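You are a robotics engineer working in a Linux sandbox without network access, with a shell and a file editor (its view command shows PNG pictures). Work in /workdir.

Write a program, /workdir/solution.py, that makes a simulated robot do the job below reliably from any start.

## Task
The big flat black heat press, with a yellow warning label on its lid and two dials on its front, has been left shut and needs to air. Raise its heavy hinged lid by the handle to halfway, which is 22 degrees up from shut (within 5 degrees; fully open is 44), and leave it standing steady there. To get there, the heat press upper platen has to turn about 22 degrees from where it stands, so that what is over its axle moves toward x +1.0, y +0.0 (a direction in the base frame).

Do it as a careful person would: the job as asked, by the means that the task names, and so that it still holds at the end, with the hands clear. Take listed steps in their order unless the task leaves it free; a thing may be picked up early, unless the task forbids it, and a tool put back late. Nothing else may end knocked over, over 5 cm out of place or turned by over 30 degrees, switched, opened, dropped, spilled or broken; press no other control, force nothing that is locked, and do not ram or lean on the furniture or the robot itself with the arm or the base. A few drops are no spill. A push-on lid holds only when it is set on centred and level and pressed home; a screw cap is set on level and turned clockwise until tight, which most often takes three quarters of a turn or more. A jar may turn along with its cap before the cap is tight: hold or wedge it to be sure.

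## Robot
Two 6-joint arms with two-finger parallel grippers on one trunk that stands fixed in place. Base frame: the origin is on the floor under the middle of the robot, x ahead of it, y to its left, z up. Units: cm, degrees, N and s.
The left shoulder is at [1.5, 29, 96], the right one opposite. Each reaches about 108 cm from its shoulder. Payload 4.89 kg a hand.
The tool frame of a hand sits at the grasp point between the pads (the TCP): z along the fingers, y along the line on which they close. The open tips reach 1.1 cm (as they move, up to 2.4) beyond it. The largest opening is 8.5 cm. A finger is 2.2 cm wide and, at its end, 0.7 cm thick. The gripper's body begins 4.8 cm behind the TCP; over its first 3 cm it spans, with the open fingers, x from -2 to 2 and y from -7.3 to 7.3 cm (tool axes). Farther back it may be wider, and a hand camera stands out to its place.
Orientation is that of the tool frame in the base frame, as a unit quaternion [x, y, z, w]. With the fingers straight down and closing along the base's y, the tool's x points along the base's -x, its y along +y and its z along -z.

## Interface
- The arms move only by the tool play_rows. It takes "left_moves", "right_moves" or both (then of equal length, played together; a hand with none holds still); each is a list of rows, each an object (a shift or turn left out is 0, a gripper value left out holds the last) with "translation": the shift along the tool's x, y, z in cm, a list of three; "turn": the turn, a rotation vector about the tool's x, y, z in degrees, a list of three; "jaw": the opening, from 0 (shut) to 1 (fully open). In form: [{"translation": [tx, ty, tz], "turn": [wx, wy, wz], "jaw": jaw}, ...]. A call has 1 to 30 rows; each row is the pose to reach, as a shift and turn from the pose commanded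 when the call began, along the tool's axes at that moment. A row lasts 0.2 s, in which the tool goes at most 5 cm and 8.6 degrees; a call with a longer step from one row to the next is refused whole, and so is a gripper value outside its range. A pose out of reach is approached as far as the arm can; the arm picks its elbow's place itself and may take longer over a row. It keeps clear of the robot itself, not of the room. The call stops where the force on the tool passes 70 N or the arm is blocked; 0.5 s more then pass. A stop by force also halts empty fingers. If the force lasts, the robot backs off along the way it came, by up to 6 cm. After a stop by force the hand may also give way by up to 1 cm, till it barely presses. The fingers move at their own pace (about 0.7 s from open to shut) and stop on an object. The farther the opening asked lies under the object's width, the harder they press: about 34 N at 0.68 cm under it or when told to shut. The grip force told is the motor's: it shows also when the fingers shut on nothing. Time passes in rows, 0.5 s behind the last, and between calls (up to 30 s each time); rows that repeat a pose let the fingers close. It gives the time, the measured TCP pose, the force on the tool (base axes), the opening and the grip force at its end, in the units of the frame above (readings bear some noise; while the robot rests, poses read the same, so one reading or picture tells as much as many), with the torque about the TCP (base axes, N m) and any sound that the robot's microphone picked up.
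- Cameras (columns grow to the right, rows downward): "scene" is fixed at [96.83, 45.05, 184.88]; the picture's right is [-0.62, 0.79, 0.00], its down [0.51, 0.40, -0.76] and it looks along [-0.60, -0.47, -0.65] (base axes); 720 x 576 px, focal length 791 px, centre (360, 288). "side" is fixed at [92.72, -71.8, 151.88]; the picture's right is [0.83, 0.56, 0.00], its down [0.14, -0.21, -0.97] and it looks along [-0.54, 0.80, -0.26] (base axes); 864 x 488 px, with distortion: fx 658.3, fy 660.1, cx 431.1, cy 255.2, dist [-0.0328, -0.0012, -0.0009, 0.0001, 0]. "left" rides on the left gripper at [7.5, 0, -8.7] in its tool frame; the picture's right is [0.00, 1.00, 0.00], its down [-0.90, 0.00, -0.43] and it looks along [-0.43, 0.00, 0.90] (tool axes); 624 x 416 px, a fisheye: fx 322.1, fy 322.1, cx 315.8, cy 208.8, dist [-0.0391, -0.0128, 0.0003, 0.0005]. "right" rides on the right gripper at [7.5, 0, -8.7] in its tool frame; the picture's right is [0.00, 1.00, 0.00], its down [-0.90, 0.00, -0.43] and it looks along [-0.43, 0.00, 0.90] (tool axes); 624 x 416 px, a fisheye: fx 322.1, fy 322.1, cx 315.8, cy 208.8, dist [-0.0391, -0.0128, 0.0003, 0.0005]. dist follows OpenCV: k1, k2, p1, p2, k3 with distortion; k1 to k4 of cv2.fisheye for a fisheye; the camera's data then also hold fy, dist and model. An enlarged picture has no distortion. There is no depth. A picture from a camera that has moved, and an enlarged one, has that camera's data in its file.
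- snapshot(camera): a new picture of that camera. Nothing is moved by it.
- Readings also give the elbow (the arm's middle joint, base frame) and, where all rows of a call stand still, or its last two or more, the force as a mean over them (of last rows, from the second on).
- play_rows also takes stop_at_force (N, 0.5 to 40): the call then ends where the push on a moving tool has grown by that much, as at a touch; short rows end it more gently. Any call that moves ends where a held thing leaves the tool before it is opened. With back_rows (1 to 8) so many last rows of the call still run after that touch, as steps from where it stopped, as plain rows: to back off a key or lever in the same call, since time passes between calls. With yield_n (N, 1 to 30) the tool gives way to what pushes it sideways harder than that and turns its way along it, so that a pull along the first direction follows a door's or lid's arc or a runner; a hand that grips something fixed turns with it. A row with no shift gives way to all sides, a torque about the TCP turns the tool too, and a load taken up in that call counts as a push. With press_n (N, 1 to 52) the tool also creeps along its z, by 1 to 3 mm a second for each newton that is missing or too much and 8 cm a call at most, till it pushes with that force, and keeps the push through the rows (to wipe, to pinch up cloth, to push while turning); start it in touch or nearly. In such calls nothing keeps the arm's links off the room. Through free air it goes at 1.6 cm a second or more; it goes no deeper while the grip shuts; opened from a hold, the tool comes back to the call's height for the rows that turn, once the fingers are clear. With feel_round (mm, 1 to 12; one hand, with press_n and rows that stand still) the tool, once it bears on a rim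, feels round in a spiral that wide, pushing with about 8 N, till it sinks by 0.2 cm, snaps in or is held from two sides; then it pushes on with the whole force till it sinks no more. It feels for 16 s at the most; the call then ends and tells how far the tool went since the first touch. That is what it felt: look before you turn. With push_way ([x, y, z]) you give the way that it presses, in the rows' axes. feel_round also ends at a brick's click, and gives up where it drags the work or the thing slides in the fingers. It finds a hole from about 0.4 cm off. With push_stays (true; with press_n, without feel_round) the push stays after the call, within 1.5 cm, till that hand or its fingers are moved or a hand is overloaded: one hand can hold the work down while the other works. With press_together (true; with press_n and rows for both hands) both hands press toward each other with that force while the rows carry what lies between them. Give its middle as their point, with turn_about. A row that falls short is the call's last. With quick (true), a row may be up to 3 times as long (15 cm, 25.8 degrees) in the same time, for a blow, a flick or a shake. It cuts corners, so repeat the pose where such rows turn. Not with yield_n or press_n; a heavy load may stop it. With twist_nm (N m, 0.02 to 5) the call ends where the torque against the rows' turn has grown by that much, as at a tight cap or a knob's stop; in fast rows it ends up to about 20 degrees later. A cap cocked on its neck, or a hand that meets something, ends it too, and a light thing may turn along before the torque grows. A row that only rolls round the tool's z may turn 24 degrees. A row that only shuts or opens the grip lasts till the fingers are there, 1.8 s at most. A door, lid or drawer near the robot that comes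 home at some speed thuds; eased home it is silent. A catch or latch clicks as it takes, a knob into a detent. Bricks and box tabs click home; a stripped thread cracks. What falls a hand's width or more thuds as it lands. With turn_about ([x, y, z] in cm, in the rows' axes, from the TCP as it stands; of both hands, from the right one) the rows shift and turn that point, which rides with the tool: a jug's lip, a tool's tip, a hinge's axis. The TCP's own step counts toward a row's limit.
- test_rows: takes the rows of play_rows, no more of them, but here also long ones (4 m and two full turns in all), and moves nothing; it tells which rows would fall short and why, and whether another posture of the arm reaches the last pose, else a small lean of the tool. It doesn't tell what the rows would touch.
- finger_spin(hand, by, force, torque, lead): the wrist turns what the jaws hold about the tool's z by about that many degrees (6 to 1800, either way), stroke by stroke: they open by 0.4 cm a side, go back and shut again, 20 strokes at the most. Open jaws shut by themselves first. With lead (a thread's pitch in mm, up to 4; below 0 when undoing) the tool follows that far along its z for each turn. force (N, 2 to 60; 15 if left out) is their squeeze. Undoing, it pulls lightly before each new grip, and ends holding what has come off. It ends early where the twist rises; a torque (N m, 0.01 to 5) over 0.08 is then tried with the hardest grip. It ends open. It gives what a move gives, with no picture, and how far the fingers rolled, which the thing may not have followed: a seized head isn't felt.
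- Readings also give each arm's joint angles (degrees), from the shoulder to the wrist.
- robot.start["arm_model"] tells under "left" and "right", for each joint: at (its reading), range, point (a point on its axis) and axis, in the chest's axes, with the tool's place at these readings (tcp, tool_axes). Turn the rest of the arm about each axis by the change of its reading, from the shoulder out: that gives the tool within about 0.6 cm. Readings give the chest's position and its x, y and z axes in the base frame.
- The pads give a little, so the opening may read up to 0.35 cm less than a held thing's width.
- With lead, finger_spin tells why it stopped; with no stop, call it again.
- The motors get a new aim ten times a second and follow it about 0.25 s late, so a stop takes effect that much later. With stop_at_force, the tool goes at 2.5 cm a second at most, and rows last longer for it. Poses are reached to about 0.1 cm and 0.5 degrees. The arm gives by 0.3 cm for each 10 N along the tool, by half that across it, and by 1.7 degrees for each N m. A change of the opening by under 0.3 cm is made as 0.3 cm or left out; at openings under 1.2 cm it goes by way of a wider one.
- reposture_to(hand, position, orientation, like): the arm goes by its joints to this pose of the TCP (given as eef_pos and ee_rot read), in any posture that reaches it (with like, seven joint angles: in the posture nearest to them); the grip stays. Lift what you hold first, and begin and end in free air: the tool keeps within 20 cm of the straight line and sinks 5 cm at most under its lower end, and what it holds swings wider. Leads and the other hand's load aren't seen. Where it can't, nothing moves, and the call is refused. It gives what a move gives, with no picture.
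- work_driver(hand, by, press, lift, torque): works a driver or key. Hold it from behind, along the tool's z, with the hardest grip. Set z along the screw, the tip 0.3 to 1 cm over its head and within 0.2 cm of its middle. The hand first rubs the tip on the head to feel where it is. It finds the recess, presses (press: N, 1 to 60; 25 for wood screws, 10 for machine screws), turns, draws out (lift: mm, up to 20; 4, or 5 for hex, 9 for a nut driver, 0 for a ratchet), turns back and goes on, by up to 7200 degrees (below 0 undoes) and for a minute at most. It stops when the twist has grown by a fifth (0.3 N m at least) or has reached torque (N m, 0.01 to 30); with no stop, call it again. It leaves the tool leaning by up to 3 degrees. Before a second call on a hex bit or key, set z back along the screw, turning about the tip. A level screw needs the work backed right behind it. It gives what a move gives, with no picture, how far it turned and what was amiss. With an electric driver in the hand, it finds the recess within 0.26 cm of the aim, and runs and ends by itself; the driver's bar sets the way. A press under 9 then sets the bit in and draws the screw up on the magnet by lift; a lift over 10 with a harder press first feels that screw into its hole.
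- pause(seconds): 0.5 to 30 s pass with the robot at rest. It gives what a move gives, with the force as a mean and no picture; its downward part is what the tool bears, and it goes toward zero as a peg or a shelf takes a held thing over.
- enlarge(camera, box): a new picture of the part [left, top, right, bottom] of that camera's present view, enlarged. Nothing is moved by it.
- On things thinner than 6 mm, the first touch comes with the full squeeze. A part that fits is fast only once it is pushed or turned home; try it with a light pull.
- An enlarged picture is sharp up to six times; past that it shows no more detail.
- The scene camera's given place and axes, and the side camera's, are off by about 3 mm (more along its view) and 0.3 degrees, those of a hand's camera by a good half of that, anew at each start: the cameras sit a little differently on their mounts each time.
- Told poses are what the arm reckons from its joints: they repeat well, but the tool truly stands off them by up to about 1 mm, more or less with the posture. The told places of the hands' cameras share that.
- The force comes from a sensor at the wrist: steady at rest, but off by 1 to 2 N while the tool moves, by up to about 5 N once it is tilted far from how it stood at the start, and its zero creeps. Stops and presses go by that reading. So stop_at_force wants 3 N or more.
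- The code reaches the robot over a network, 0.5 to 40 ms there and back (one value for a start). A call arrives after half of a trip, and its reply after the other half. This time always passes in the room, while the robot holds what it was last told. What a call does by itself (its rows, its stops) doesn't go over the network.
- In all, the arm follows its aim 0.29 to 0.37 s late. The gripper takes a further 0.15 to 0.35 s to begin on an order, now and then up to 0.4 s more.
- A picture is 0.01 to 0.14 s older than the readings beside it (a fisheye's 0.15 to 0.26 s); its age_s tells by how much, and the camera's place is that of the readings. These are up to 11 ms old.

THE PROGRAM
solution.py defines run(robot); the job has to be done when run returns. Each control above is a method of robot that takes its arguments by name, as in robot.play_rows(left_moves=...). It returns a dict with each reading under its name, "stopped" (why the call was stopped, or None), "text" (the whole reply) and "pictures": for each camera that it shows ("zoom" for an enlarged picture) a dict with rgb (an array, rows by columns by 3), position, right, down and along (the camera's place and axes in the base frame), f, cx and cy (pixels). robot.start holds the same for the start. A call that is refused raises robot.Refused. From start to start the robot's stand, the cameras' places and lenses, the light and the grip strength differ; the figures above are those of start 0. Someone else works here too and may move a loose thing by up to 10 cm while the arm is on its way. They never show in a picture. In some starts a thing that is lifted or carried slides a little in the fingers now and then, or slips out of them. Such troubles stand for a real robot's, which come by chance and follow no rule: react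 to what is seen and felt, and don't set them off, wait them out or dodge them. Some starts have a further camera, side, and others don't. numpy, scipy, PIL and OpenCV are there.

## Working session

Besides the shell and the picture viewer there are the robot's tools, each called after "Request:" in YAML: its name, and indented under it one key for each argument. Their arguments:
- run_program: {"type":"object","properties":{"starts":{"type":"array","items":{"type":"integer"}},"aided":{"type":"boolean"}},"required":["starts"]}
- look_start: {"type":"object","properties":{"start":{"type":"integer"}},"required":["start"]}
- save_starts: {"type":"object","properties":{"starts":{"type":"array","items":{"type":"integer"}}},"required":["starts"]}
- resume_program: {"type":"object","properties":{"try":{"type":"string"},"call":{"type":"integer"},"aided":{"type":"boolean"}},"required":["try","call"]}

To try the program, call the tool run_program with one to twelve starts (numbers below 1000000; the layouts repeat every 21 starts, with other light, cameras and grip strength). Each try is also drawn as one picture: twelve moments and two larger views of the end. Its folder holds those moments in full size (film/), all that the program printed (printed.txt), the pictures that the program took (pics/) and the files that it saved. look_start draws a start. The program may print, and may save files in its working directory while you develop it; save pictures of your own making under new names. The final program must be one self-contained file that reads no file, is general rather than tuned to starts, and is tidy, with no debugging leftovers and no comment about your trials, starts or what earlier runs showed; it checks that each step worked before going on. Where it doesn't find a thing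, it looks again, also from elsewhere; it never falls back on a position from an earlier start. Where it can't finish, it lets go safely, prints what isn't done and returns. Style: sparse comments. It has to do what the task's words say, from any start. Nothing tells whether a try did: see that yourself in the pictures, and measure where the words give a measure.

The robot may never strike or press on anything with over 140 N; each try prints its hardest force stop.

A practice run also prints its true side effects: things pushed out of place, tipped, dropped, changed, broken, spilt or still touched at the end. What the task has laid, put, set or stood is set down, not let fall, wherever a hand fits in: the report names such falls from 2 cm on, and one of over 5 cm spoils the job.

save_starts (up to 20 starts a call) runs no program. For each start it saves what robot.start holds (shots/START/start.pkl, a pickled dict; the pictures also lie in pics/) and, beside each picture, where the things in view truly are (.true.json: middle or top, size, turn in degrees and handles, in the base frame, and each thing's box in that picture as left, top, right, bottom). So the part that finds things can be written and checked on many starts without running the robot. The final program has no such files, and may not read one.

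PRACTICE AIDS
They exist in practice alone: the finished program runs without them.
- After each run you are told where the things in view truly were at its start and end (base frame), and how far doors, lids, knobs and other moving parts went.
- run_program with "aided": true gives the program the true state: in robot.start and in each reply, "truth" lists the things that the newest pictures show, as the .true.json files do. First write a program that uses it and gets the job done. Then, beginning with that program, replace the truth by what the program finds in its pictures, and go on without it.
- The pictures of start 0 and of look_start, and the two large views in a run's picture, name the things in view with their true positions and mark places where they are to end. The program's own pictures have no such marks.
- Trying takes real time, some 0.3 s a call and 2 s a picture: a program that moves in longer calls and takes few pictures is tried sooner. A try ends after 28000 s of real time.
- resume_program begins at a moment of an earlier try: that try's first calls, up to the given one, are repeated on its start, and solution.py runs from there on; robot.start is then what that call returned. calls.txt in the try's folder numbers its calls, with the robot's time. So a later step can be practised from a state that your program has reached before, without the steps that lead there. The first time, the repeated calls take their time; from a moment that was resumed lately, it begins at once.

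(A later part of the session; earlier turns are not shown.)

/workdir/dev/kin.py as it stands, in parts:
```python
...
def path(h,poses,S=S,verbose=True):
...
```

Request:
run_program:
  starts: [1]
  aided: true

```text
start 1: the program ran to its end; ended at 48 s after 32 calls; force stops 0; side effects: none; picture: runs/004_start1/film.png
truly, at the start (base frame, cm): heat press upper platen middle [85.7, 6.5, 98.8], turned to -0.0 degrees (shut 0.0, open 44.0)
truly, at the end (base frame, cm): heat press upper platen middle [86.3, 6.5, 108.3], turned to 22.0 degrees (shut 0.0, open 44.0); heat press time dial middle [63.0, 6.2, 87.8], turned to 0.0 degrees (shut 0.0, open 140.0)
truly, parts that move: heat press upper platen turns from 0 (shut) to 44 (open) degrees: -0 at the start, -0 to 22 on the way, 22 at the end; heat press heat dial turns from 0 (shut) to 180 (open) degrees: 0 at the start, 0 to 0 on the way, 0 at the end; heat press time dial turns from 0 (shut) to 140 (open) degrees: 0 at the start, 0 to 0 on the way, 0 at the end; heat press power switch slides from 0 (shut) to 14 (open) mm: -0 at the start, -0 to -0 on the way, -0 at the end; cap press power switch slides from 0 (shut) to 14 (open) mm: -0 at the start, -0 to -0 on the way, -0 at the end
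 [1.03, 1.44, 1.52]
left_ft_torque: [-0.1, 0.32, -0.12]
left_gripper_width: 3.16
left_finger_force: 24.4
left_joint angles: [37.1, 22.5, 0.0, 125.5, 213.9, 124.5, -75.7]
left_elbow: [18.5, 31.59, 135.3]
right_eef_pos: [52.01, -26.01, 134.98]
right_ee_rot: [-0.001, 0.992, -0.001, 0.129]
right_ft_force: [-0.1, 0.0, -1.6]
right_mean force: [-0.08, -0.01, -1.66]
right_ft_torque: [0.04, -0.08, 0.04]
right_gripper_width: 8.53
right_finger_force: 0.0
right_joint angles: [3.7, -5.4, 0.0, 68.8, 78.2, 91.0, 3.4]
right_elbow: [1.99, -41.62, 138.29]
left joints allow a turn about the tool's z of: [100.0, -250.0]
chest position: [0.02, 0.01, 96.01]
chest axes: [[1.0, 0.0, 0.0], [0.0, 1.0, 0.0], [0.0, 0.0, 1.0]]
pause 17.9 None [53.52, 6.47, 103.04] F [0.4, 1.8, 5.4] T [0.12, -0.07, -0.4] 3.16 25.0 elbow [18.5, 31.59, 135.3] [-0.0, 0.0, 0.0, -0.0, -0.0]
[ 53.53   6.5  103.99]
1 20.0 None [53.56, 6.46, 103.94] F [2.4, 2.2, -15.6] T [0.05, 0.19, -0.05] 3.16 25.4 elbow [17.3, 32.69, 135.89] [0.9, 0.0, 0.0, -0.0]
[ 53.63   6.5  105.98]
3 21.9 None [53.64, 6.45, 105.96] F [0.5, 4.2, -13.9] T [0.01, 0.11, -0.21] 3.16 24.5 elbow [15.09, 34.29, 136.81] [3.0, 0.0, 0.0, -0.0]
[ 53.92   6.5  108.95]
6 23.8 None [53.92, 6.48, 108.95] F [0.1, 0.3, -11.3] T [-0.01, 0.15, -0.32] 3.16 24.7 elbow [12.19, 36.6, 137.7] [5.9, 0.0, 0.0, -0.0]
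[ 54.54   6.5  112.88]
10 25.7 None [54.54, 6.46, 112.91] F [0.5, 4.6, -6.4] T [-0.11, 0.1, -0.24] 3.16 25.3 elbow [9.21, 38.91, 138.3] [10.0, 0.0, 0.0, -0.0]
[ 55.44   6.5  116.76]
14 27.6 None [55.42, 6.47, 116.69] F [0.9, 2.7, -7.2] T [-0.03, 0.2, -0.13] 3.16 24.5 elbow [7.29, 40.3, 138.5] [13.9, 0.0, 0.0, -0.0]
[ 56.6    6.5  120.57]
18 29.5 None [56.6, 6.46, 120.53] F [-1.1, 2.4, -7.0] T [-0.01, 0.28, -0.15] 3.16 25.3 elbow [6.51, 40.91, 138.49] [17.9, 0.0, 0.0, -0.0]
[ 58.03   6.5  124.28]
22 31.4 None [57.99, 6.47, 124.25] F [-0.6, 2.8, -7.2] T [-0.14, 0.08, -0.28] 3.16 25.1 elbow [6.72, 40.8, 138.49] [21.9, 0.0, 0.0, -0.0]
pause 33.0 None [58.03, 6.47, 124.32] F [0.9, 2.4, -5.9] T [-0.09, 0.02, -0.25] 3.16 24.8 elbow [6.72, 40.8, 138.49] [22.0, 0.0, 0.0, -0.0]
open 34.9 None [58.03, 6.48, 124.31] F [0.3, 1.0, -0.1] T [-0.07, 0.01, -0.1] 8.48 0.1 elbow [6.72, 40.8, 138.49] [22.0, 0.0, 0.0, -0.0]
go left 37.2 None [50.58, 6.47, 130.92] F [0.9, 0.9, 0.3] T [-0.05, 0.12, -0.11] 8.48 0.0 elbow [2.11, 43.9, 138.31] [22.0, 0.0]
end 47.8 None [50.59, 6.46, 130.91] F [0.5, 1.0, 0.1] T [-0.06, 0.06, -0.13] 8.48 0.1 elbow [2.11, 43.9, 138.31] [22.0, 0.0]
```

View /workdir/runs/004_start1/film.png

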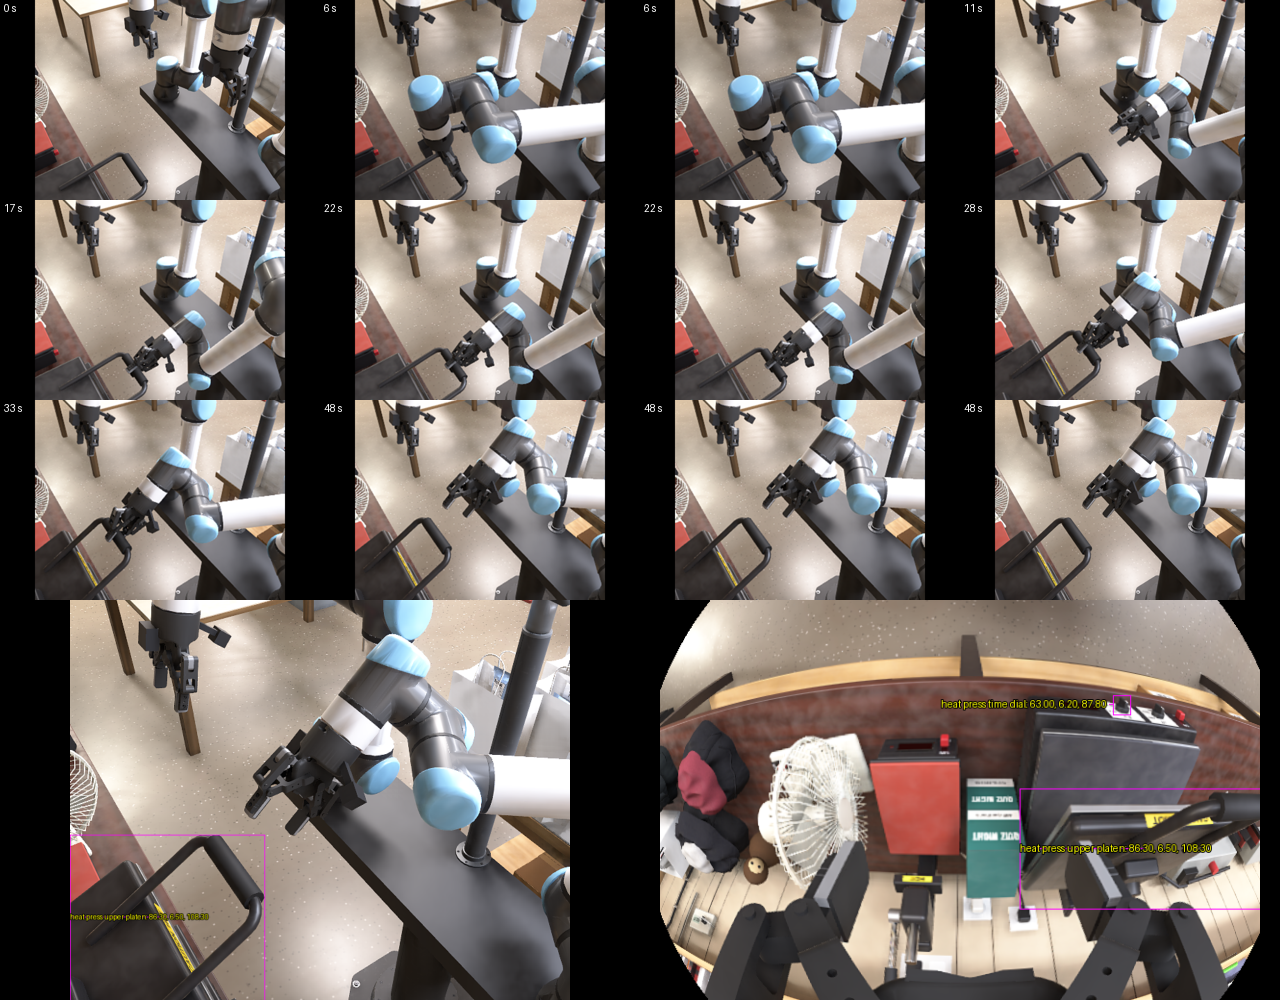

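```bash
cd /workdir/runs/004_start1; head -30 printed.txt | cut -c1-220; python3 -c "
from PIL import Image
import glob
fs=[f for f in sorted(glob.glob('pics/*.png')) if '000_' not in f]; print(fs)
ims=[Image.open(f) for f in fs]; w,h=ims[0].size
M=Image.new('RGB',(w*3,h*4))
for i,im in enumerate(ims): M.paste(im,((i%3)*w,(i//3)*h))
M.save('/workdir/d.png')
"
```

```text
go right 2.0 None [52.0, -26.01, 134.99] F [-0.5, 0.1, -1.5] T [0.01, -0.14, 0.0] 8.53 0.0 elbow [1.99, -41.62, 138.29] [-0.0]
go left 3.9 None [51.99, 22.07, 134.94] F [0.4, 0.6, 0.1] T [-0.09, 0.05, -0.02] 8.53 0.0 elbow [3.61, 41.71, 138.4] [-0.0]
go left 5.9 None [58.53, 12.43, 119.09] F [0.2, -0.3, -0.3] T [0.03, 0.04, 0.0] 8.53 0.0 elbow [17.59, 38.0, 136.71] [-0.0, 0.0, 0.0, -0.0]
go left 7.4 None [58.48, 0.46, 118.95] F [0.4, -0.3, -0.2] T [0.03, 0.07, -0.02] 8.53 0.0 elbow [22.89, 32.9, 133.91] [-0.0, 0.0, 0.0, -0.0]
go left 11.3 None [44.11, 6.61, 114.5] F [1.1, 1.4, 0.9] T [-0.02, 0.13, -0.19] 8.53 0.1 elbow [6.1, 40.9, 138.48] [-0.0, 0.0, 0.0, -0.0]
go left 12.6 None [45.99, 6.49, 105.77] F [0.5, 1.3, 0.7] T [-0.01, 0.1, -0.18] 8.53 0.1 elbow [12.69, 34.49, 137.29] [-0.0, 0.0, 0.0, -0.0]
go left 15.0 None [53.53, 6.46, 102.99] F [0.4, 1.4, 0.5] T [-0.02, 0.08, -0.17] 8.53 0.1 elbow [18.5, 31.71, 135.3] [-0.0, 0.0, 0.0, -0.0, -0.0]
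shut 16.9 None [53.52, 6.47, 103.04] F [2.2, 1.3, 2.4] T [-0.1, 0.32, -0.12] 3.16 24.4 elbow [18.5, 31.59, 135.3] [-0.0, 0.0, 0.0, -0.0, -0.0]
time: 16.9
left_eef_pos: [53.52, 6.47, 103.04]
left_ee_rot: [0.578, 0.578, 0.407, 0.408]
left_ft_force: [2.2, 1.3, 2.4]
left_mean force: [1.03, 1.44, 1.52]
left_ft_torque: [-0.1, 0.32, -0.12]
left_gripper_width: 3.16
left_finger_force: 24.4
left_joint angles: [37.1, 22.5, 0.0, 125.5, 213.9, 124.5, -75.7]
left_elbow: [18.5, 31.59, 135.3]
right_eef_pos: [52.01, -26.01, 134.98]
right_ee_rot: [-0.001, 0.992, -0.001, 0.129]
right_ft_force: [-0.1, 0.0, -1.6]
right_mean force: [-0.08, -0.01, -1.66]
right_ft_torque: [0.04, -0.08, 0.04]
right_gripper_width: 8.53
right_finger_force: 0.0
right_joint angles: [3.7, -5.4, 0.0, 68.8, 78.2, 91.0, 3.4]
right_elbow: [1.99, -41.62, 138.29]
left joints allow a turn about the tool's z of: [100.0, -250.0]
chest position: [0.02, 0.01, 96.01]
chest axes: [[1.0, 0.0, 0.0], [0.0, 1.0, 0.0], [0.0, 0.0, 1.0]]
['pics/002_right.png', 'pics/004_left.png', 'pics/007_left.png', 'pics/009_left.png', 'pics/013_left.png', 'pics/015_left.png', 'pics/019_left.png', 'pics/031_left.png', 'pics/032_right.png', 'pics/035_left.png', 'pics/038_left.png', 'pics/039_right.png']
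```

View /workdir/d.png

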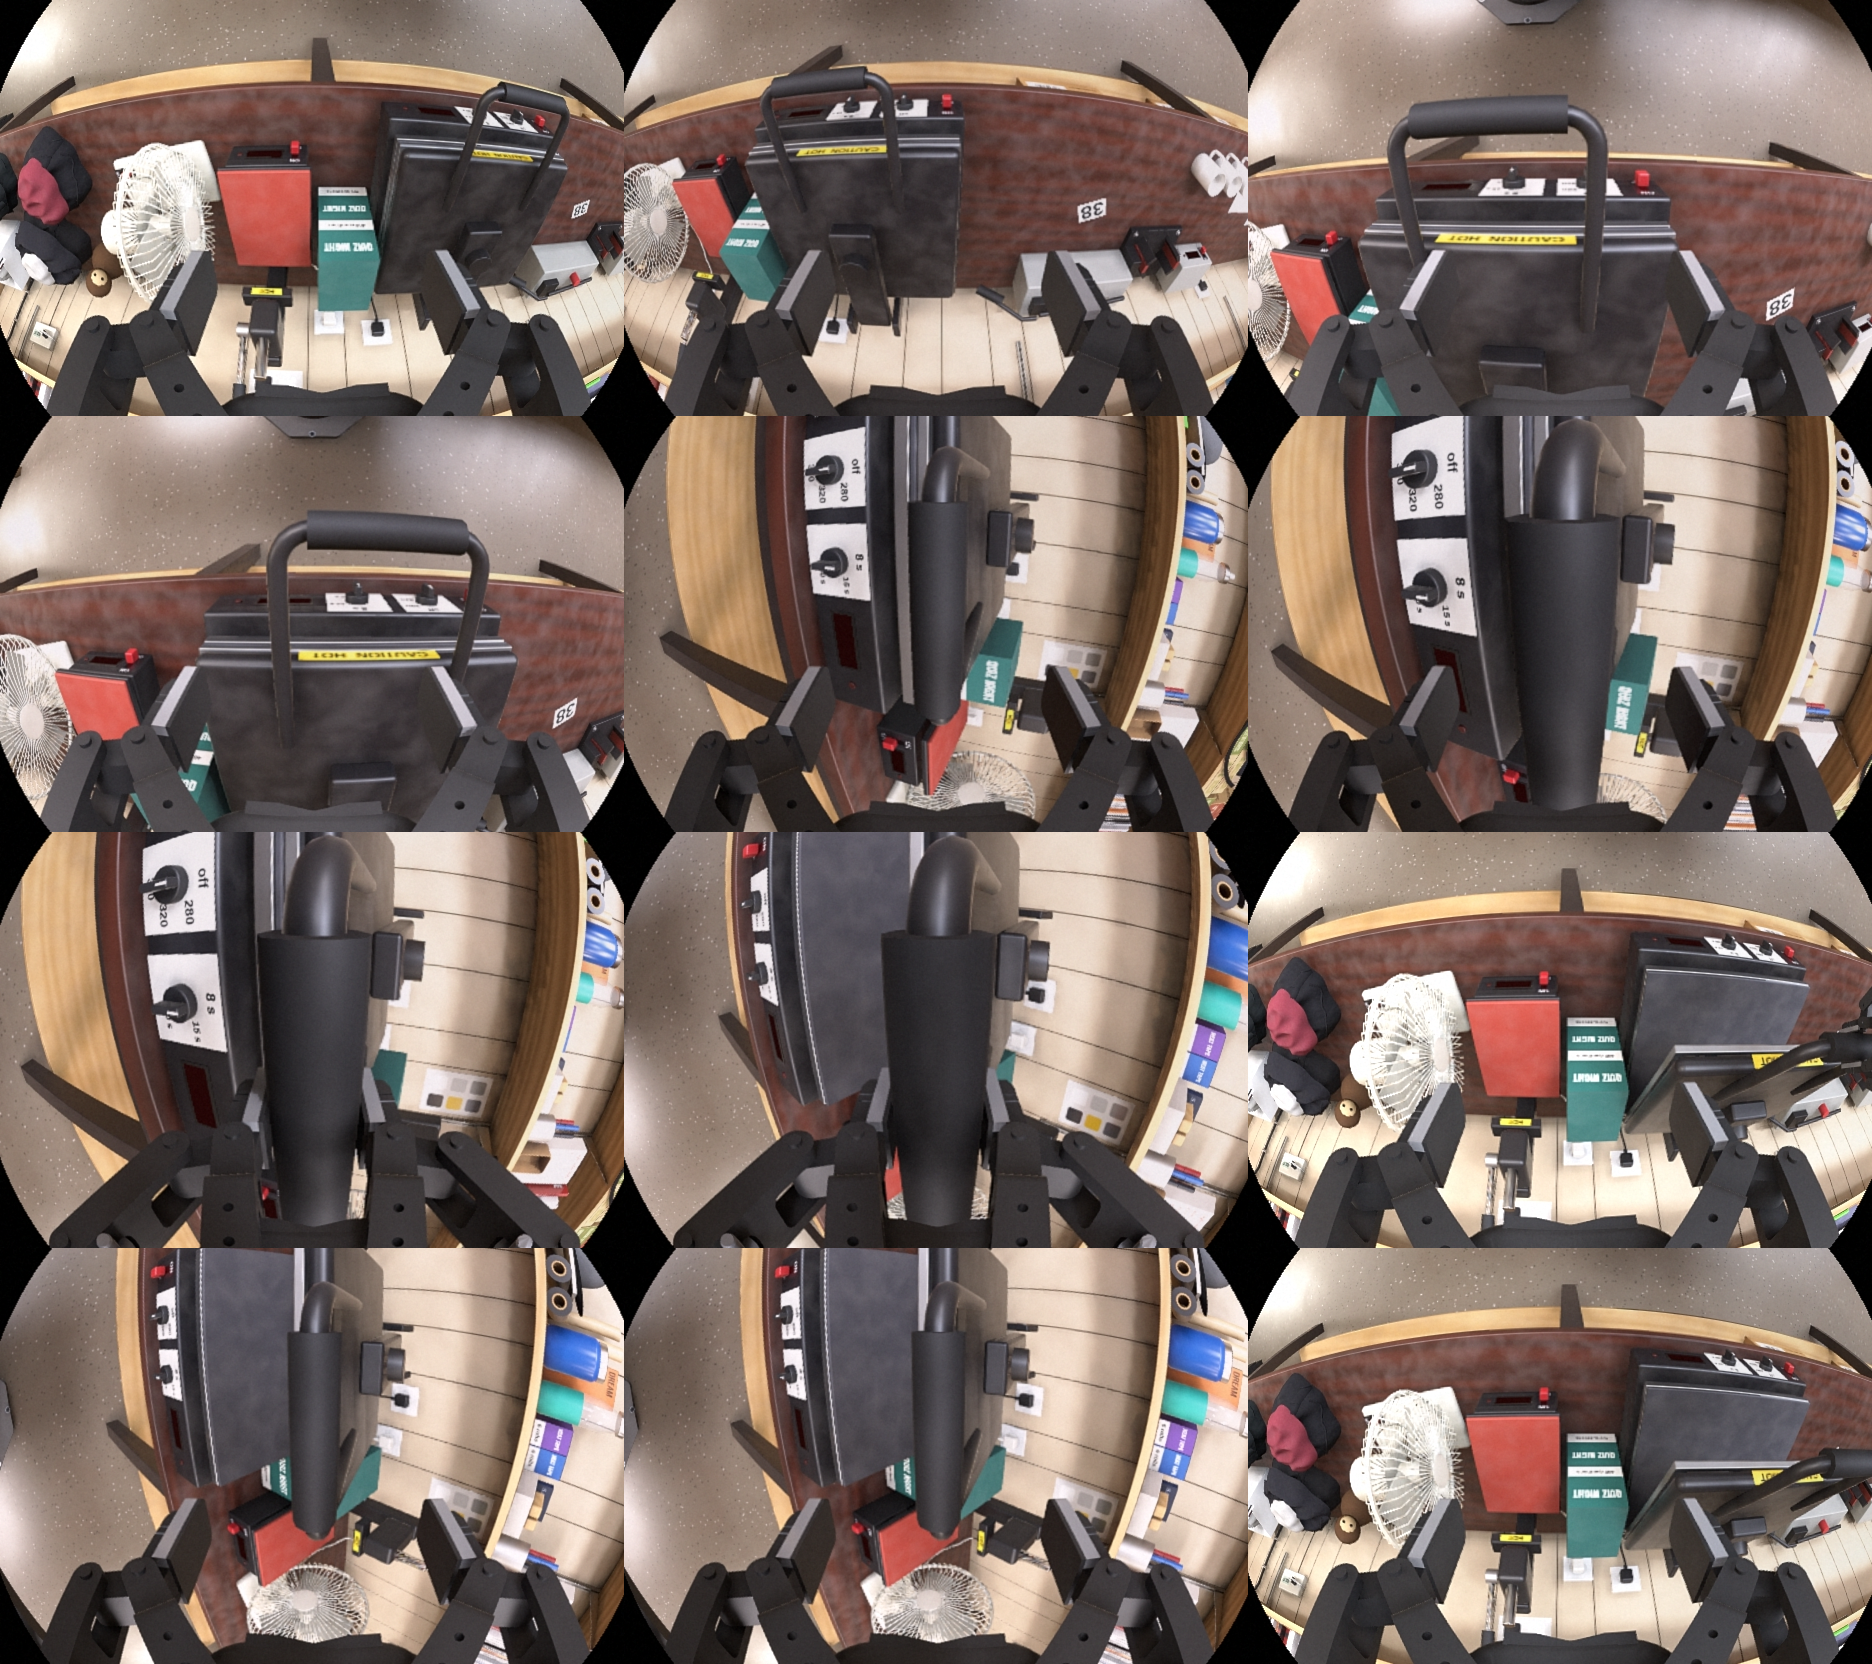

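```bash
cd /workdir/dev; cat > p1.py <<'EOF'
import pickle, numpy as np, cv2
from scipy.optimize import least_squares
def project(pic, pts):
    d = np.asarray(pts, float) - pic['position']
    x, y, z = d @ pic['right'], d @ pic['down'], d @ pic['along']
    r = np.hypot(x, y) + 1e-9
    t = np.arctan2(r, z); k = pic['dist']
    s = t*(1+k[0]*t**2+k[1]*t**4+k[2]*t**6+k[3]*t**8)/r
    return np.stack([pic['cx']+pic['f']*s*x, pic['cy']+pic['fy']*s*y], -1)
sh=pickle.load(open('../runs/004_start1/shots.pkl','rb'))
sh0=pickle.load(open('../runs/003_start0/shots.pkl','rb'))
H=np.array([53.5,6.5,103])
def top(pic,c,half=(6,14),res=40):
    a,b=np.meshgrid(np.arange(-half[0]*res,half[0]*res)/res,np.arange(-half[1]*res,half[1]*res)/res,indexing='ij')
    uv=project(pic,np.stack([c[0]+a,c[1]+b,c[2]+0*a],-1)).astype('f4')
    return cv2.remap(pic['rgb'],uv,None,cv2.INTER_CUBIC)
def front(pic,c,half=(3,14),res=40):
    a,b=np.meshgrid(np.arange(-half[0]*res,half[0]*res)/res,np.arange(-half[1]*res,half[1]*res)/res,indexing='ij')
    uv=project(pic,np.stack([c[0]+0*a,c[1]-b,c[2]-a],-1)).astype('f4')
    return cv2.remap(pic['rgb'],uv,None,cv2.INTER_CUBIC)
# label fit
H0=np.array([58.5,1.5,103])
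views=[(sh[2][0],H),(sh[3][0],H),(sh0[3],H0),(sh0[4],H0),(sh0[6],H0)]
A=np.zeros((3,3));b=np.zeros(3)
for pic,h in views:
    f=pic['rgb'].astype(float); y=(np.minimum(f[...,0],f[...,1])-f[...,2])/(f.max(-1)+20)
    m=(y>0.45).astype('u1'); m=cv2.morphologyEx(m,cv2.MORPH_CLOSE,np.ones((3,5)))
    n,l,st,c=cv2.connectedComponentsWithStats(m); i=1+np.argmax(st[1:,4])
    pts=cv2.convexHull(np.argwhere(l==i)[:,::-1].astype('i4')); 
    und=cv2.fisheye.undistortPoints(pts.astype('f8'),np.array([[pic['f'],0,pic['cx']],[0,pic['fy'],pic['cy']],[0,0,1]]),pic['dist'])[:,0]
    d=und[:,:1]*pic['right']+und[:,1:]*pic['down']+pic['along']; t=d[:,:2]/-d[:,2:]
    (u,v),sz,ang=cv2.minAreaRect(t.astype('f4')); r=np.array([u,v,-1]); r/=np.linalg.norm(r)
    Pm=np.eye(3)-np.outer(r,r); A+=Pm; b+=Pm@(pic['position']-h); print(st[i],sz,ang,pic['position']-h)
L=np.linalg.solve(A,b); print('label rel handle',L)
ims=[top(sh[2][0],H),top(sh[3][0],H)]+[front(p,h+L) for p,h in views[:4]]
im=np.vstack(ims).copy()
for k in range(-14,15): cv2.line(im,(560+40*k,0),(560+40*k,12),(255,0,0),1); cv2.line(im,(560+40*k,960),(560+40*k,975),(255,0,0),1)
cv2.imwrite('../c.png',im[...,::-1])
EOF
python3 p1.py
```

```text
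[240 237  89   7 491] (0.3094867169857025, 0.023067420348525047) 89.81832122802734 [-1.66  5.98 25.27]
[355 236  83   7 446] (0.30924034118652344, 0.022394023835659027) 89.69596862792969 [-1.8  -6.01 25.09]
[ 261  202  114   14 1322] (0.09664642810821533, 0.5680480599403381) 0.9894700646400452 [-20.5   -0.12  22.65]
[251 217 135   7 738] (0.021464424207806587, 0.4508354067802429) 0.139318585395813 [ 0.35  0.09 29.24]
[266  16  99   9 588] (0.39101454615592957, 0.04521041363477707) 89.96951293945312 [-21.4   -0.18  34.71]
label rel handle [12.39320764  0.9958832  -3.88841472]
```

View /workdir/c.png

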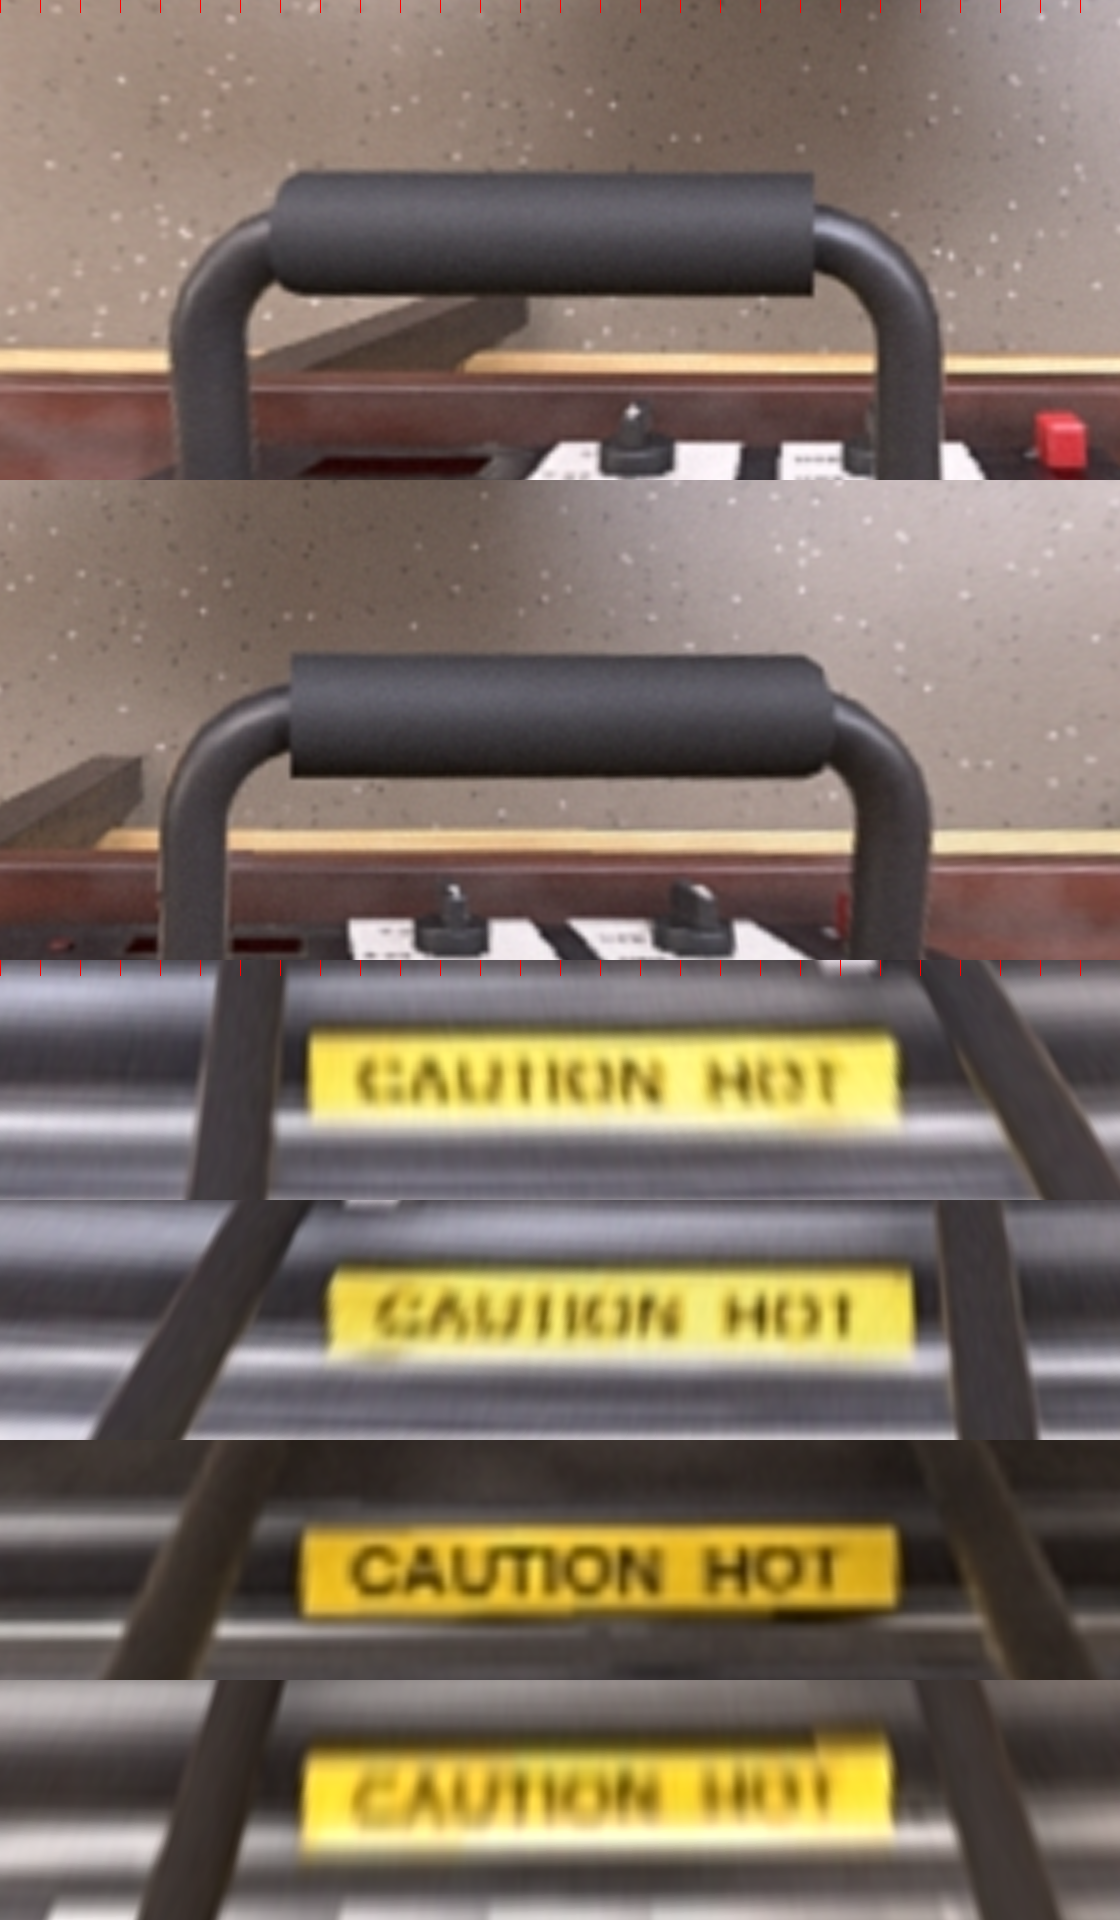

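```bash
cd /workdir; cp solution.py dev/aided.py; cat > solution.py <<'EOF'
"""Raise the heat press's lid by its handle to halfway and leave it standing there."""
import itertools

import cv2
import numpy as np
from scipy.ndimage import map_coordinates
from scipy.optimize import minimize
from scipy.spatial.transform import Rotation

GOAL, TOLERANCE, FULLY_OPEN = 22.0, 2.5, 44.0
ATTEMPTS = 5

# The press's shape in cm, from the middle of its grip when shut: x toward the hinge, y along
# the grip, z up. A "press" below is that point in the base frame and a yaw: [x, y, z, degrees].
HINGE = np.array([57.0, 0.0, -1.0])
LABEL = np.array([12.4, 0.0, -3.9])
LABEL_LENGTH, LABEL_HEIGHT = 15.0, 2.2
GRIP_LENGTH, GRIP_RADIUS = 13.0, 1.5

LABEL_SEEN, GRIP_SEEN = 0.3, 0.3
GRASP_TILT, STAND_OFF = 20.0, 10.0

# Left-hand places (mirrored for the right) and pitches, far enough out to keep the elbows forward.
LOOKOUTS = [((50, 24, 136), 20), ((55, 15, 142), 25), ((54, 36, 138), 20)]
# Camera places over the grip, in pairs.
OVERHEADS = [((2.5, 4, 24), (-2.5, -4, 24)), ((2, -3, 21), (-1, 6, 28))]


def unit(v):
    return v / np.linalg.norm(v, axis=-1, keepdims=True)


def turn(axis, degrees):
    return Rotation.from_euler(axis, degrees, degrees=True)


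def on_lid(press, points, angle=0.0):
    points = HINGE + turn("y", angle).apply(np.asarray(points, float) - HINGE)
    return press[:3] + turn("z", press[3]).apply(points)


def pointing_down(pitch, yaw=0.0):
    return turn("z", yaw) * turn("y", 180 - pitch)


class View:
    def __init__(self, picture):
        self.position = np.array(picture["position"], float)
        self.axes = np.array([picture["right"], picture["down"], picture["along"]], float)
        self.focal = np.array([picture["f"], picture.get("fy", picture["f"])], float)
        self.centre = np.array([picture["cx"], picture["cy"]], float)
        self.fisheye = picture.get("model") == "fisheye"
        dist = np.array(picture.get("dist", np.zeros(5)), float)
        self.radial = dist[:4] if self.fisheye else dist[[0, 1, 4]]
        rgb = cv2.GaussianBlur(np.asarray(picture["rgb"], np.float32), (0, 0), 0.7)
        red, green, blue = np.moveaxis(rgb, -1, 0)
        tint = (np.minimum(red, green) - blue) / (rgb.max(axis=-1) + 25)
        self.yellow = np.clip((tint - 0.12) / 0.25, 0, 1)
        self.bright = np.log(rgb.max(axis=-1) + 10)

    def radius(self, off_axis):
        r = off_axis if self.fisheye else np.tan(np.minimum(off_axis, 1.1))
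        return r * (1 + sum(k * r ** (2 * i + 2) for i, k in enumerate(self.radial)))

    def sample(self, image, points):
        local = (points - self.position) @ self.axes.T
        across = np.linalg.norm(local[..., :2], axis=-1, keepdims=True) + 1e-9
        radius = self.radius(np.minimum(np.arctan2(across, local[..., 2:]), 1.5))
        pixel = self.centre + self.focal * local[..., :2] * radius / across
        return map_coordinates(image, [pixel[..., 1], pixel[..., 0]], order=1)

    def ray(self, pixel):
        flat = (pixel - self.centre) / self.focal
        angles = np.linspace(0, 1.5 if self.fisheye else 1.1, 300)
        off_axis = np.interp(np.linalg.norm(flat), self.radius(angles), angles)
        return np.append(unit(flat + 1e-9) * np.sin(off_axis), np.cos(off_axis)) @ self.axes

    def yellow_rays(self):
        rays = []
        for level in (0.5, 0.95):
            mask = cv2.dilate((self.yellow > level).astype(np.uint8), np.ones((3, 3), np.uint8))
            _, _, stats, centres = cv2.connectedComponentsWithStats(mask)
            rays += [self.ray(c) for c, area in zip(centres[1:], stats[1:, 4]) if 40 < area < 4000]
        return rays


def patch(along, up):
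    return LABEL + np.array([(0, y, z) for y in along for z in up])


def label_patches():
    half, high = LABEL_LENGTH / 2, LABEL_HEIGHT / 2
    along, up = np.linspace(0.3 - half, half - 0.3, 25), np.linspace(0.3 - high, high - 0.3, 4)
    beyond = np.array([0.5, 1.0, 1.5])
    return [patch(along, up), patch(along, high + beyond), patch(along, -high - beyond),
            patch(half + beyond, up), patch(-half - beyond, up)]


PATCHES = label_patches()


def label_score(view, press, angle=0.0):
    """How much yellower the label's place is than any of its four borders."""
    inside, *borders = (view.sample(view.yellow, on_lid(press, p, angle)).mean() for p in PATCHES)
    return inside - max(borders)


def grip_score(view, presses):
    """How sharply the outline of a dark grip shows, for each of several poses."""
    centre, yaw = presses[:, None, :3], np.radians(presses[:, 3:])
    axis = np.stack([-np.sin(yaw), np.cos(yaw), 0 * yaw], axis=-1)
    sight = centre - view.position
    side = np.cross(axis, sight)
    distance = np.linalg.norm(side, axis=-1)
    side = unit(side)

    def shade(along, across):
        return view.sample(view.bright, centre + along[..., None] * axis + across[..., None] * side)

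    half, step = GRIP_LENGTH / 2, 0.15
    along, sign = np.tile(np.linspace(0.5 - half, half - 0.5, 10), 2), np.repeat([1, -1], 10)
    flanks = shade(along, sign * (GRIP_RADIUS + step)) - shade(along, sign * (GRIP_RADIUS - step))

    # At a slant the round end faces lengthen the outline.
    end, across = np.array([1, 1, -1, -1]), np.array([1, -1, 1, -1]) * (GRIP_RADIUS - 0.25)
    slant = np.abs((sight * axis).sum(axis=-1) + end * half) / distance
    reach = half + np.sqrt(GRIP_RADIUS ** 2 - across ** 2) * slant
    ends = shade(end * (reach + step), across) - shade(end * (reach - step), across)
    return 0.7 * np.tanh(flanks).mean(axis=1) + 0.3 * np.tanh(ends).mean(axis=1)


def climb(score, start, steps):
    simplex = np.vstack([start, start + np.diag(steps)])
    result = minimize(lambda p: -score(p), start, method="Nelder-Mead",
                      options={"initial_simplex": simplex, "xatol": 0.03, "fatol": 1e-3, "maxfev": 250})
    return result.x


def press_from_label(one, other):
    def score(press):
        return label_score(one, press) + label_score(other, press)

    guesses = []
    for a, b in itertools.product(one.yellow_rays(), other.yellow_rays()):
        (s, t), *_ = np.linalg.lstsq(np.c_[a, -b], other.position - one.position, rcond=None)
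        p, q = one.position + s * a, other.position + t * b
        label = (p + q) / 2
        if np.linalg.norm(p - q) < 3 and 50 < label[0] < 100 and 75 < label[2] < 120:
            poses = [np.append(label - turn("z", yaw).apply(LABEL), yaw) for yaw in range(-30, 31, 10)]
            guesses.append(max(poses, key=score))
    fits = [climb(score, g, [1, 2, 1, 5]) for g in sorted(guesses, key=score)[-4:]]
    fits = [f for f in fits if min(label_score(one, f), label_score(other, f)) > LABEL_SEEN]
    return max(fits, key=score, default=None)


def press_from_grip(views, guess):
    def score(presses):
        return np.mean([grip_score(v, np.atleast_2d(presses)) for v in views], axis=0)

    shifts = itertools.product(np.arange(-3, 3.1, 0.2), np.arange(-2, 2.1, 0.5),
                               np.arange(-3, 3.1, 0.75), (-3, 0, 3))
    grid = guess + np.array(list(shifts))
    fits = [climb(lambda p: score(p)[0], g, [0.1, 0.3, 0.4, 1]) for g in grid[np.argsort(score(grid))[-8:]]]
    press = max(fits, key=lambda p: score(p)[0])
    labelled = max(label_score(v, press) for v in views) > LABEL_SEEN
    return press if labelled and score(press)[0] > GRIP_SEEN else None


def angle_from_label(views, press):
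    angles = np.arange(-3, FULLY_OPEN + 3, 0.2)
    scores = np.array([[label_score(v, press, a) for a in angles] for v in views]).clip(0)
    best = scores.sum(axis=0).argmax()
    return angles[best] if scores[:, best].max() > LABEL_SEEN else None


class Job:
    def __init__(self, robot):
        self.robot, self.state = robot, robot.start
        self.hand, self.idle = "left", "right"

    def pose(self, hand):
        return np.array(self.state[hand + "_eef_pos"]), Rotation.from_quat(self.state[hand + "_ee_rot"])

    def look(self, hand):
        return View(self.robot.snapshot(camera=hand)["pictures"][hand])

    def follow(self, hand, poses, **options):
        for first in range(0, len(poses), 30):
            here, facing = self.pose(hand)
            rows = [{"translation": facing.inv().apply(p - here).tolist(),
                     "turn": (facing.inv() * r).as_rotvec(degrees=True).tolist()}
                    for p, r in poses[first:first + 30]]
            self.state = self.robot.play_rows(**{hand + "_moves": rows}, **options)
            if self.state["stopped"]:
                return False
        return np.linalg.norm(self.pose(hand)[0] - poses[-1][0]) < 1.0

    def move(self, hand, position, rotation, step=2.5, **options):
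        here, facing = self.pose(hand)
        shift, swing = np.asarray(position, float) - here, (facing.inv() * rotation).as_rotvec()
        count = int(max(np.linalg.norm(shift) / step, np.degrees(np.linalg.norm(swing)) / 6)) + 1
        parts = np.arange(1, count + 1) / count
        poses = [(here + s * shift, facing * Rotation.from_rotvec(s * swing)) for s in parts]
        return self.follow(hand, poses, **options)

    def set_jaw(self, opening, **options):
        self.state = self.robot.play_rows(**{self.hand + "_moves": [{"jaw": opening}]}, **options)

    def width(self):
        return self.state[self.hand + "_gripper_width"]

    def holding(self):
        return abs(self.width() - 2 * GRIP_RADIUS) < 0.6

    def side(self, hand):
        return np.array([1, 1 if hand == "left" else -1, 1])

    def go_to_lookout(self, hand, lookout):
        place, pitch = lookout
        return self.move(hand, place * self.side(hand), pointing_down(pitch))

    def find_press(self):
        for lookout in LOOKOUTS:
            for hand in (self.hand, self.idle):
                self.go_to_lookout(hand, lookout)
            guess = press_from_label(self.look("left"), self.look("right"))
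            if guess is None:
                continue
            self.hand, self.idle = ("left", "right") if guess[1] > -4 else ("right", "left")
            self.go_to_lookout(self.idle, LOOKOUTS[0])
            for places in OVERHEADS:
                press = press_from_grip([self.look_down_from(guess, p) for p in places], guess)
                if press is not None:
                    return press
        return None

    def look_down_from(self, press, place):
        start = self.robot.start
        mount = Rotation.from_quat(start[self.hand + "_ee_rot"]).inv().apply(
            np.subtract(start["pictures"][self.hand]["position"], start[self.hand + "_eef_pos"]))
        rotation = pointing_down(-3, press[3])
        self.move(self.hand, on_lid(press, place * self.side(self.hand)) - rotation.apply(mount), rotation)
        return self.look(self.hand)

    def grasp_rotation(self, press, angle):
        """Fingers toward the hinge, one over the grip and one under it, the camera outward."""
        roll = 90 * self.side(self.hand)[1]
        return turn("z", press[3]) * turn("y", 90 + GRASP_TILT + angle) * turn("z", roll)

    def take_handle(self, press, angle):
        grip, rotation = on_lid(press, [0, 0, 0], angle), self.grasp_rotation(press, angle)
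        ready = grip - rotation.apply([0, 0, STAND_OFF])
        above = np.append(ready[:2], max(ready[2], min(self.pose(self.hand)[0][2], grip[2] + 14)))
        if self.width() < 8:
            self.set_jaw(1)
        if not (self.move(self.hand, above, rotation) and self.move(self.hand, ready, rotation)
                and self.move(self.hand, grip, rotation, step=0.5, stop_at_force=8)):
            return False
        self.set_jaw(0)
        return self.holding()

    def swing_lid(self, press, angle):
        hinge, axis = on_lid(press, HINGE), turn("z", press[3]).apply([0, 1, 0])
        here, facing = self.pose(self.hand)
        travel = GOAL - angle
        count = int(abs(travel) / 0.5) + 1
        turns = [Rotation.from_rotvec(axis * travel * (i + 1) / count, degrees=True) for i in range(count)]
        arc = [(hinge + t.apply(here - hinge), t * facing) for t in turns]
        for first in range(0, count, 15):
            if not (self.follow(self.hand, arc[first:first + 15], stop_at_force=40) and self.holding()):
                return False
        return True

    def let_go(self, press):
        self.set_jaw(1)
        here, facing = self.pose(self.hand)
        clearance = turn("z", press[3]).inv().apply(here - press[:3]) - HINGE
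        back = np.clip(STAND_OFF - (np.linalg.norm(clearance[[0, 2]]) - np.linalg.norm(HINGE)), 0, STAND_OFF)
        return self.move(self.hand, here - facing.apply([0, 0, back]), facing, step=0.5, stop_at_force=15)

    def measure_lid(self, press):
        for height in (22, 32):
            self.move(self.hand, on_lid(press, [-8, 0, height]), self.grasp_rotation(press, 5))
            angle = angle_from_label([self.look(self.hand), self.look(self.idle)], press)
            if angle is not None:
                return angle
        return None

    def settled_angle(self, press):
        angle = self.measure_lid(press)
        for _ in range(4):
            if angle is None:
                break
            self.state = self.robot.pause(seconds=3)
            before, angle = angle, self.measure_lid(press)
            if angle is not None and abs(angle - before) < 0.7:
                return angle
        return None

    def do(self):
        """Return what is left undone, or None."""
        press = angle = None
        for _ in range(ATTEMPTS):
            if angle is None or angle < 1.5:
                press, angle = self.find_press(), 0.0
                if press is None:
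                    return "the shut press and its handle were not found, so the lid is not set"
            if not self.take_handle(press, angle):
                print("The handle was not caught.")
            elif not self.swing_lid(press, angle):
                print("The lid did not follow all the way.")
            if not self.let_go(press):
                return "the hand is open but could not draw clear of the handle"
            angle = self.settled_angle(press)
            if angle is not None and abs(angle - GOAL) <= TOLERANCE:
                print(f"The lid stands steady at {angle:.1f} degrees.")
                return None
        return "the lid's angle is unknown" if angle is None else f"the lid stands at {angle:.1f} degrees"


def run(robot):
    job = Job(robot)
    try:
        undone = job.do()
    except robot.Refused as refusal:
        job.set_jaw(1)
        undone = f"a move was refused ({refusal})"
    if undone:
        print(f"Not done: {undone}.")
EOF
cd dev; cat > t1.py <<'EOF'
import sys; sys.path.insert(0,'/workdir')
import pickle, time, numpy as np, solution as S
np.set_printoptions(precision=2,suppress=True)
sh=[p for p,_ in pickle.load(open('../runs/004_start1/shots.pkl','rb'))]
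sh0=pickle.load(open('../runs/003_start0/shots.pkl','rb'))
V=[S.View(p) for p in sh]; V0=[S.View(p) for p in sh0]
T=np.array([53.5,6.5,103,0]); T0=np.array([58.5,1.5,103,0])
for a,b,t in ((V[0],V[1],T),(V0[0],V0[1],T0),(V0[0],V0[2],T0),(V0[3],V0[4],T0),(V0[3],V0[6],T0)):
    t0=time.time(); g=S.press_from_label(a,b); print(None if g is None else (g-t,S.label_score(a,g),S.label_score(b,g)),time.time()-t0,len(a.yellow_rays()))
t0=time.time();g=S.press_from_grip(V[2:4],T+[1,1,-1,2]); print(g-T if g is not None else None,[S.grip_score(v,T[None]) for v in V[2:4]],[S.label_score(v,T) for v in V[2:4]],time.time()-t0)
for i in (0,1,2,3,8,11):
    a=S.angle_from_label([V[i]],T); print(i,a,None if a is None else S.label_score(V[i],T,a))
# label calibration over all views at true pose
views=[(v,T,0) for v in V[:4]]+[(V[11],T,22)]+[(V0[i],T0,0) for i in (0,1,2,3,4,6)]
f=lambda d:np.mean([S.label_score(v,t+np.r_[d[:3],0],a) for v,t,a in views])
print(S.climb(f,np.zeros(3),[.3,.3,.3])+S.LABEL)
import json
for i in range(21):
    s=pickle.load(open(f'/workdir/shots/{i}/start.pkl','rb'))
    from scipy.spatial.transform import Rotation as R
    print(i,[R.from_quat(s[h+'_ee_rot']).inv().apply(s['pictures'][h]['position']-np.array(s[h+'_eef_pos'])) for h in ('left','right')],s['pictures']['left']['model'])
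EOF
python3 t1.py
```

```text
(array([ 0.41,  0.21, -0.06, -0.29]), np.float32(0.84061325), np.float32(0.89457935)) 0.39995622634887695 5
(array([ 0.68, -0.4 , -0.34,  0.19]), np.float32(0.91388583), np.float32(0.91894025)) 0.541738748550415 39
(array([ 0.88, -0.64, -0.71,  1.03]), np.float32(0.97584105), np.float32(0.848019)) 0.7811574935913086 39
(array([ 0.22, -0.05, -0.33,  0.45]), np.float32(0.988929), np.float32(0.93035495)) 0.3678441047668457 31
(array([ 0.29, -0.35, -0.43,  1.17]), np.float32(0.9776553), np.float32(0.9933213)) 0.38386988639831543 31
None [array([0.28], dtype=float32), array([0.32], dtype=float32)] [np.float32(0.9021514), np.float32(0.7745646)] 0.6379034519195557
0 0.8000000000000034 0.8447494
1 1.2000000000000037 0.86685485
2 0.400000000000003 0.9571913
3 0.6000000000000032 0.8870699
8 None None
11 None None
[12.69 -0.19 -4.14]
0 [array([ 7.56, -0.01, -8.62]), array([ 7.44, -0.05, -8.75])] fisheye
1 [array([ 7.51,  0.06, -8.56]), array([ 7.61, -0.08, -8.75])] fisheye
2 [array([ 7.51,  0.03, -8.64]), array([ 7.62,  0.04, -8.76])] fisheye
3 [array([ 7.53,  0.03, -8.53]), array([ 7.52, -0.15, -8.77])] fisheye
4 [array([ 7.57, -0.  , -8.57]), array([ 7.39, -0.04, -8.76])] fisheye
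5 [array([ 7.55, -0.01, -8.6 ]), array([ 7.44, -0.05, -8.76])] fisheye
6 [array([ 7.52, -0.05, -8.59]), array([ 7.43,  0.1 , -8.77])] fisheye
7 [array([ 7.47, -0.05, -8.62]), array([ 7.44,  0.06, -8.75])] fisheye
8 [array([ 7.49,  0.06, -8.59]), array([ 7.65,  0.02, -8.73])] fisheye
9 [array([ 7.48,  0.01, -8.6 ]), array([ 7.6 ,  0.07, -8.81])] fisheye
10 [array([ 7.46, -0.01, -8.55]), array([ 7.64,  0.12, -8.74])] fisheye
11 [array([ 7.54, -0.  , -8.61]), array([ 7.45, -0.11, -8.74])] fisheye
12 [array([ 7.51, -0.05, -8.58]), array([ 7.41,  0.06, -8.76])] fisheye
13 [array([ 7.49,  0.04, -8.59]), array([ 7.64, -0.04, -8.76])] fisheye
14 [array([ 7.46, -0.03, -8.58]), array([ 7.45,  0.16, -8.77])] fisheye
15 [array([ 7.53,  0.03, -8.63]), array([ 7.57, -0.13, -8.74])] fisheye
16 [array([ 7.55, -0.05, -8.55]), array([ 7.36, -0.02, -8.76])] fisheye
17 [array([ 7.55,  0.02, -8.59]), array([ 7.46, -0.11, -8.74])] fisheye
18 [array([ 7.51,  0.  , -8.6 ]), array([ 7.5 ,  0.11, -8.75])] fisheye
19 [array([ 7.51, -0.06, -8.56]), array([ 7.35,  0.03, -8.74])] fisheye
20 [array([ 7.48,  0.05, -8.6 ]), array([ 7.59, -0.03, -8.74])] fisheye
```

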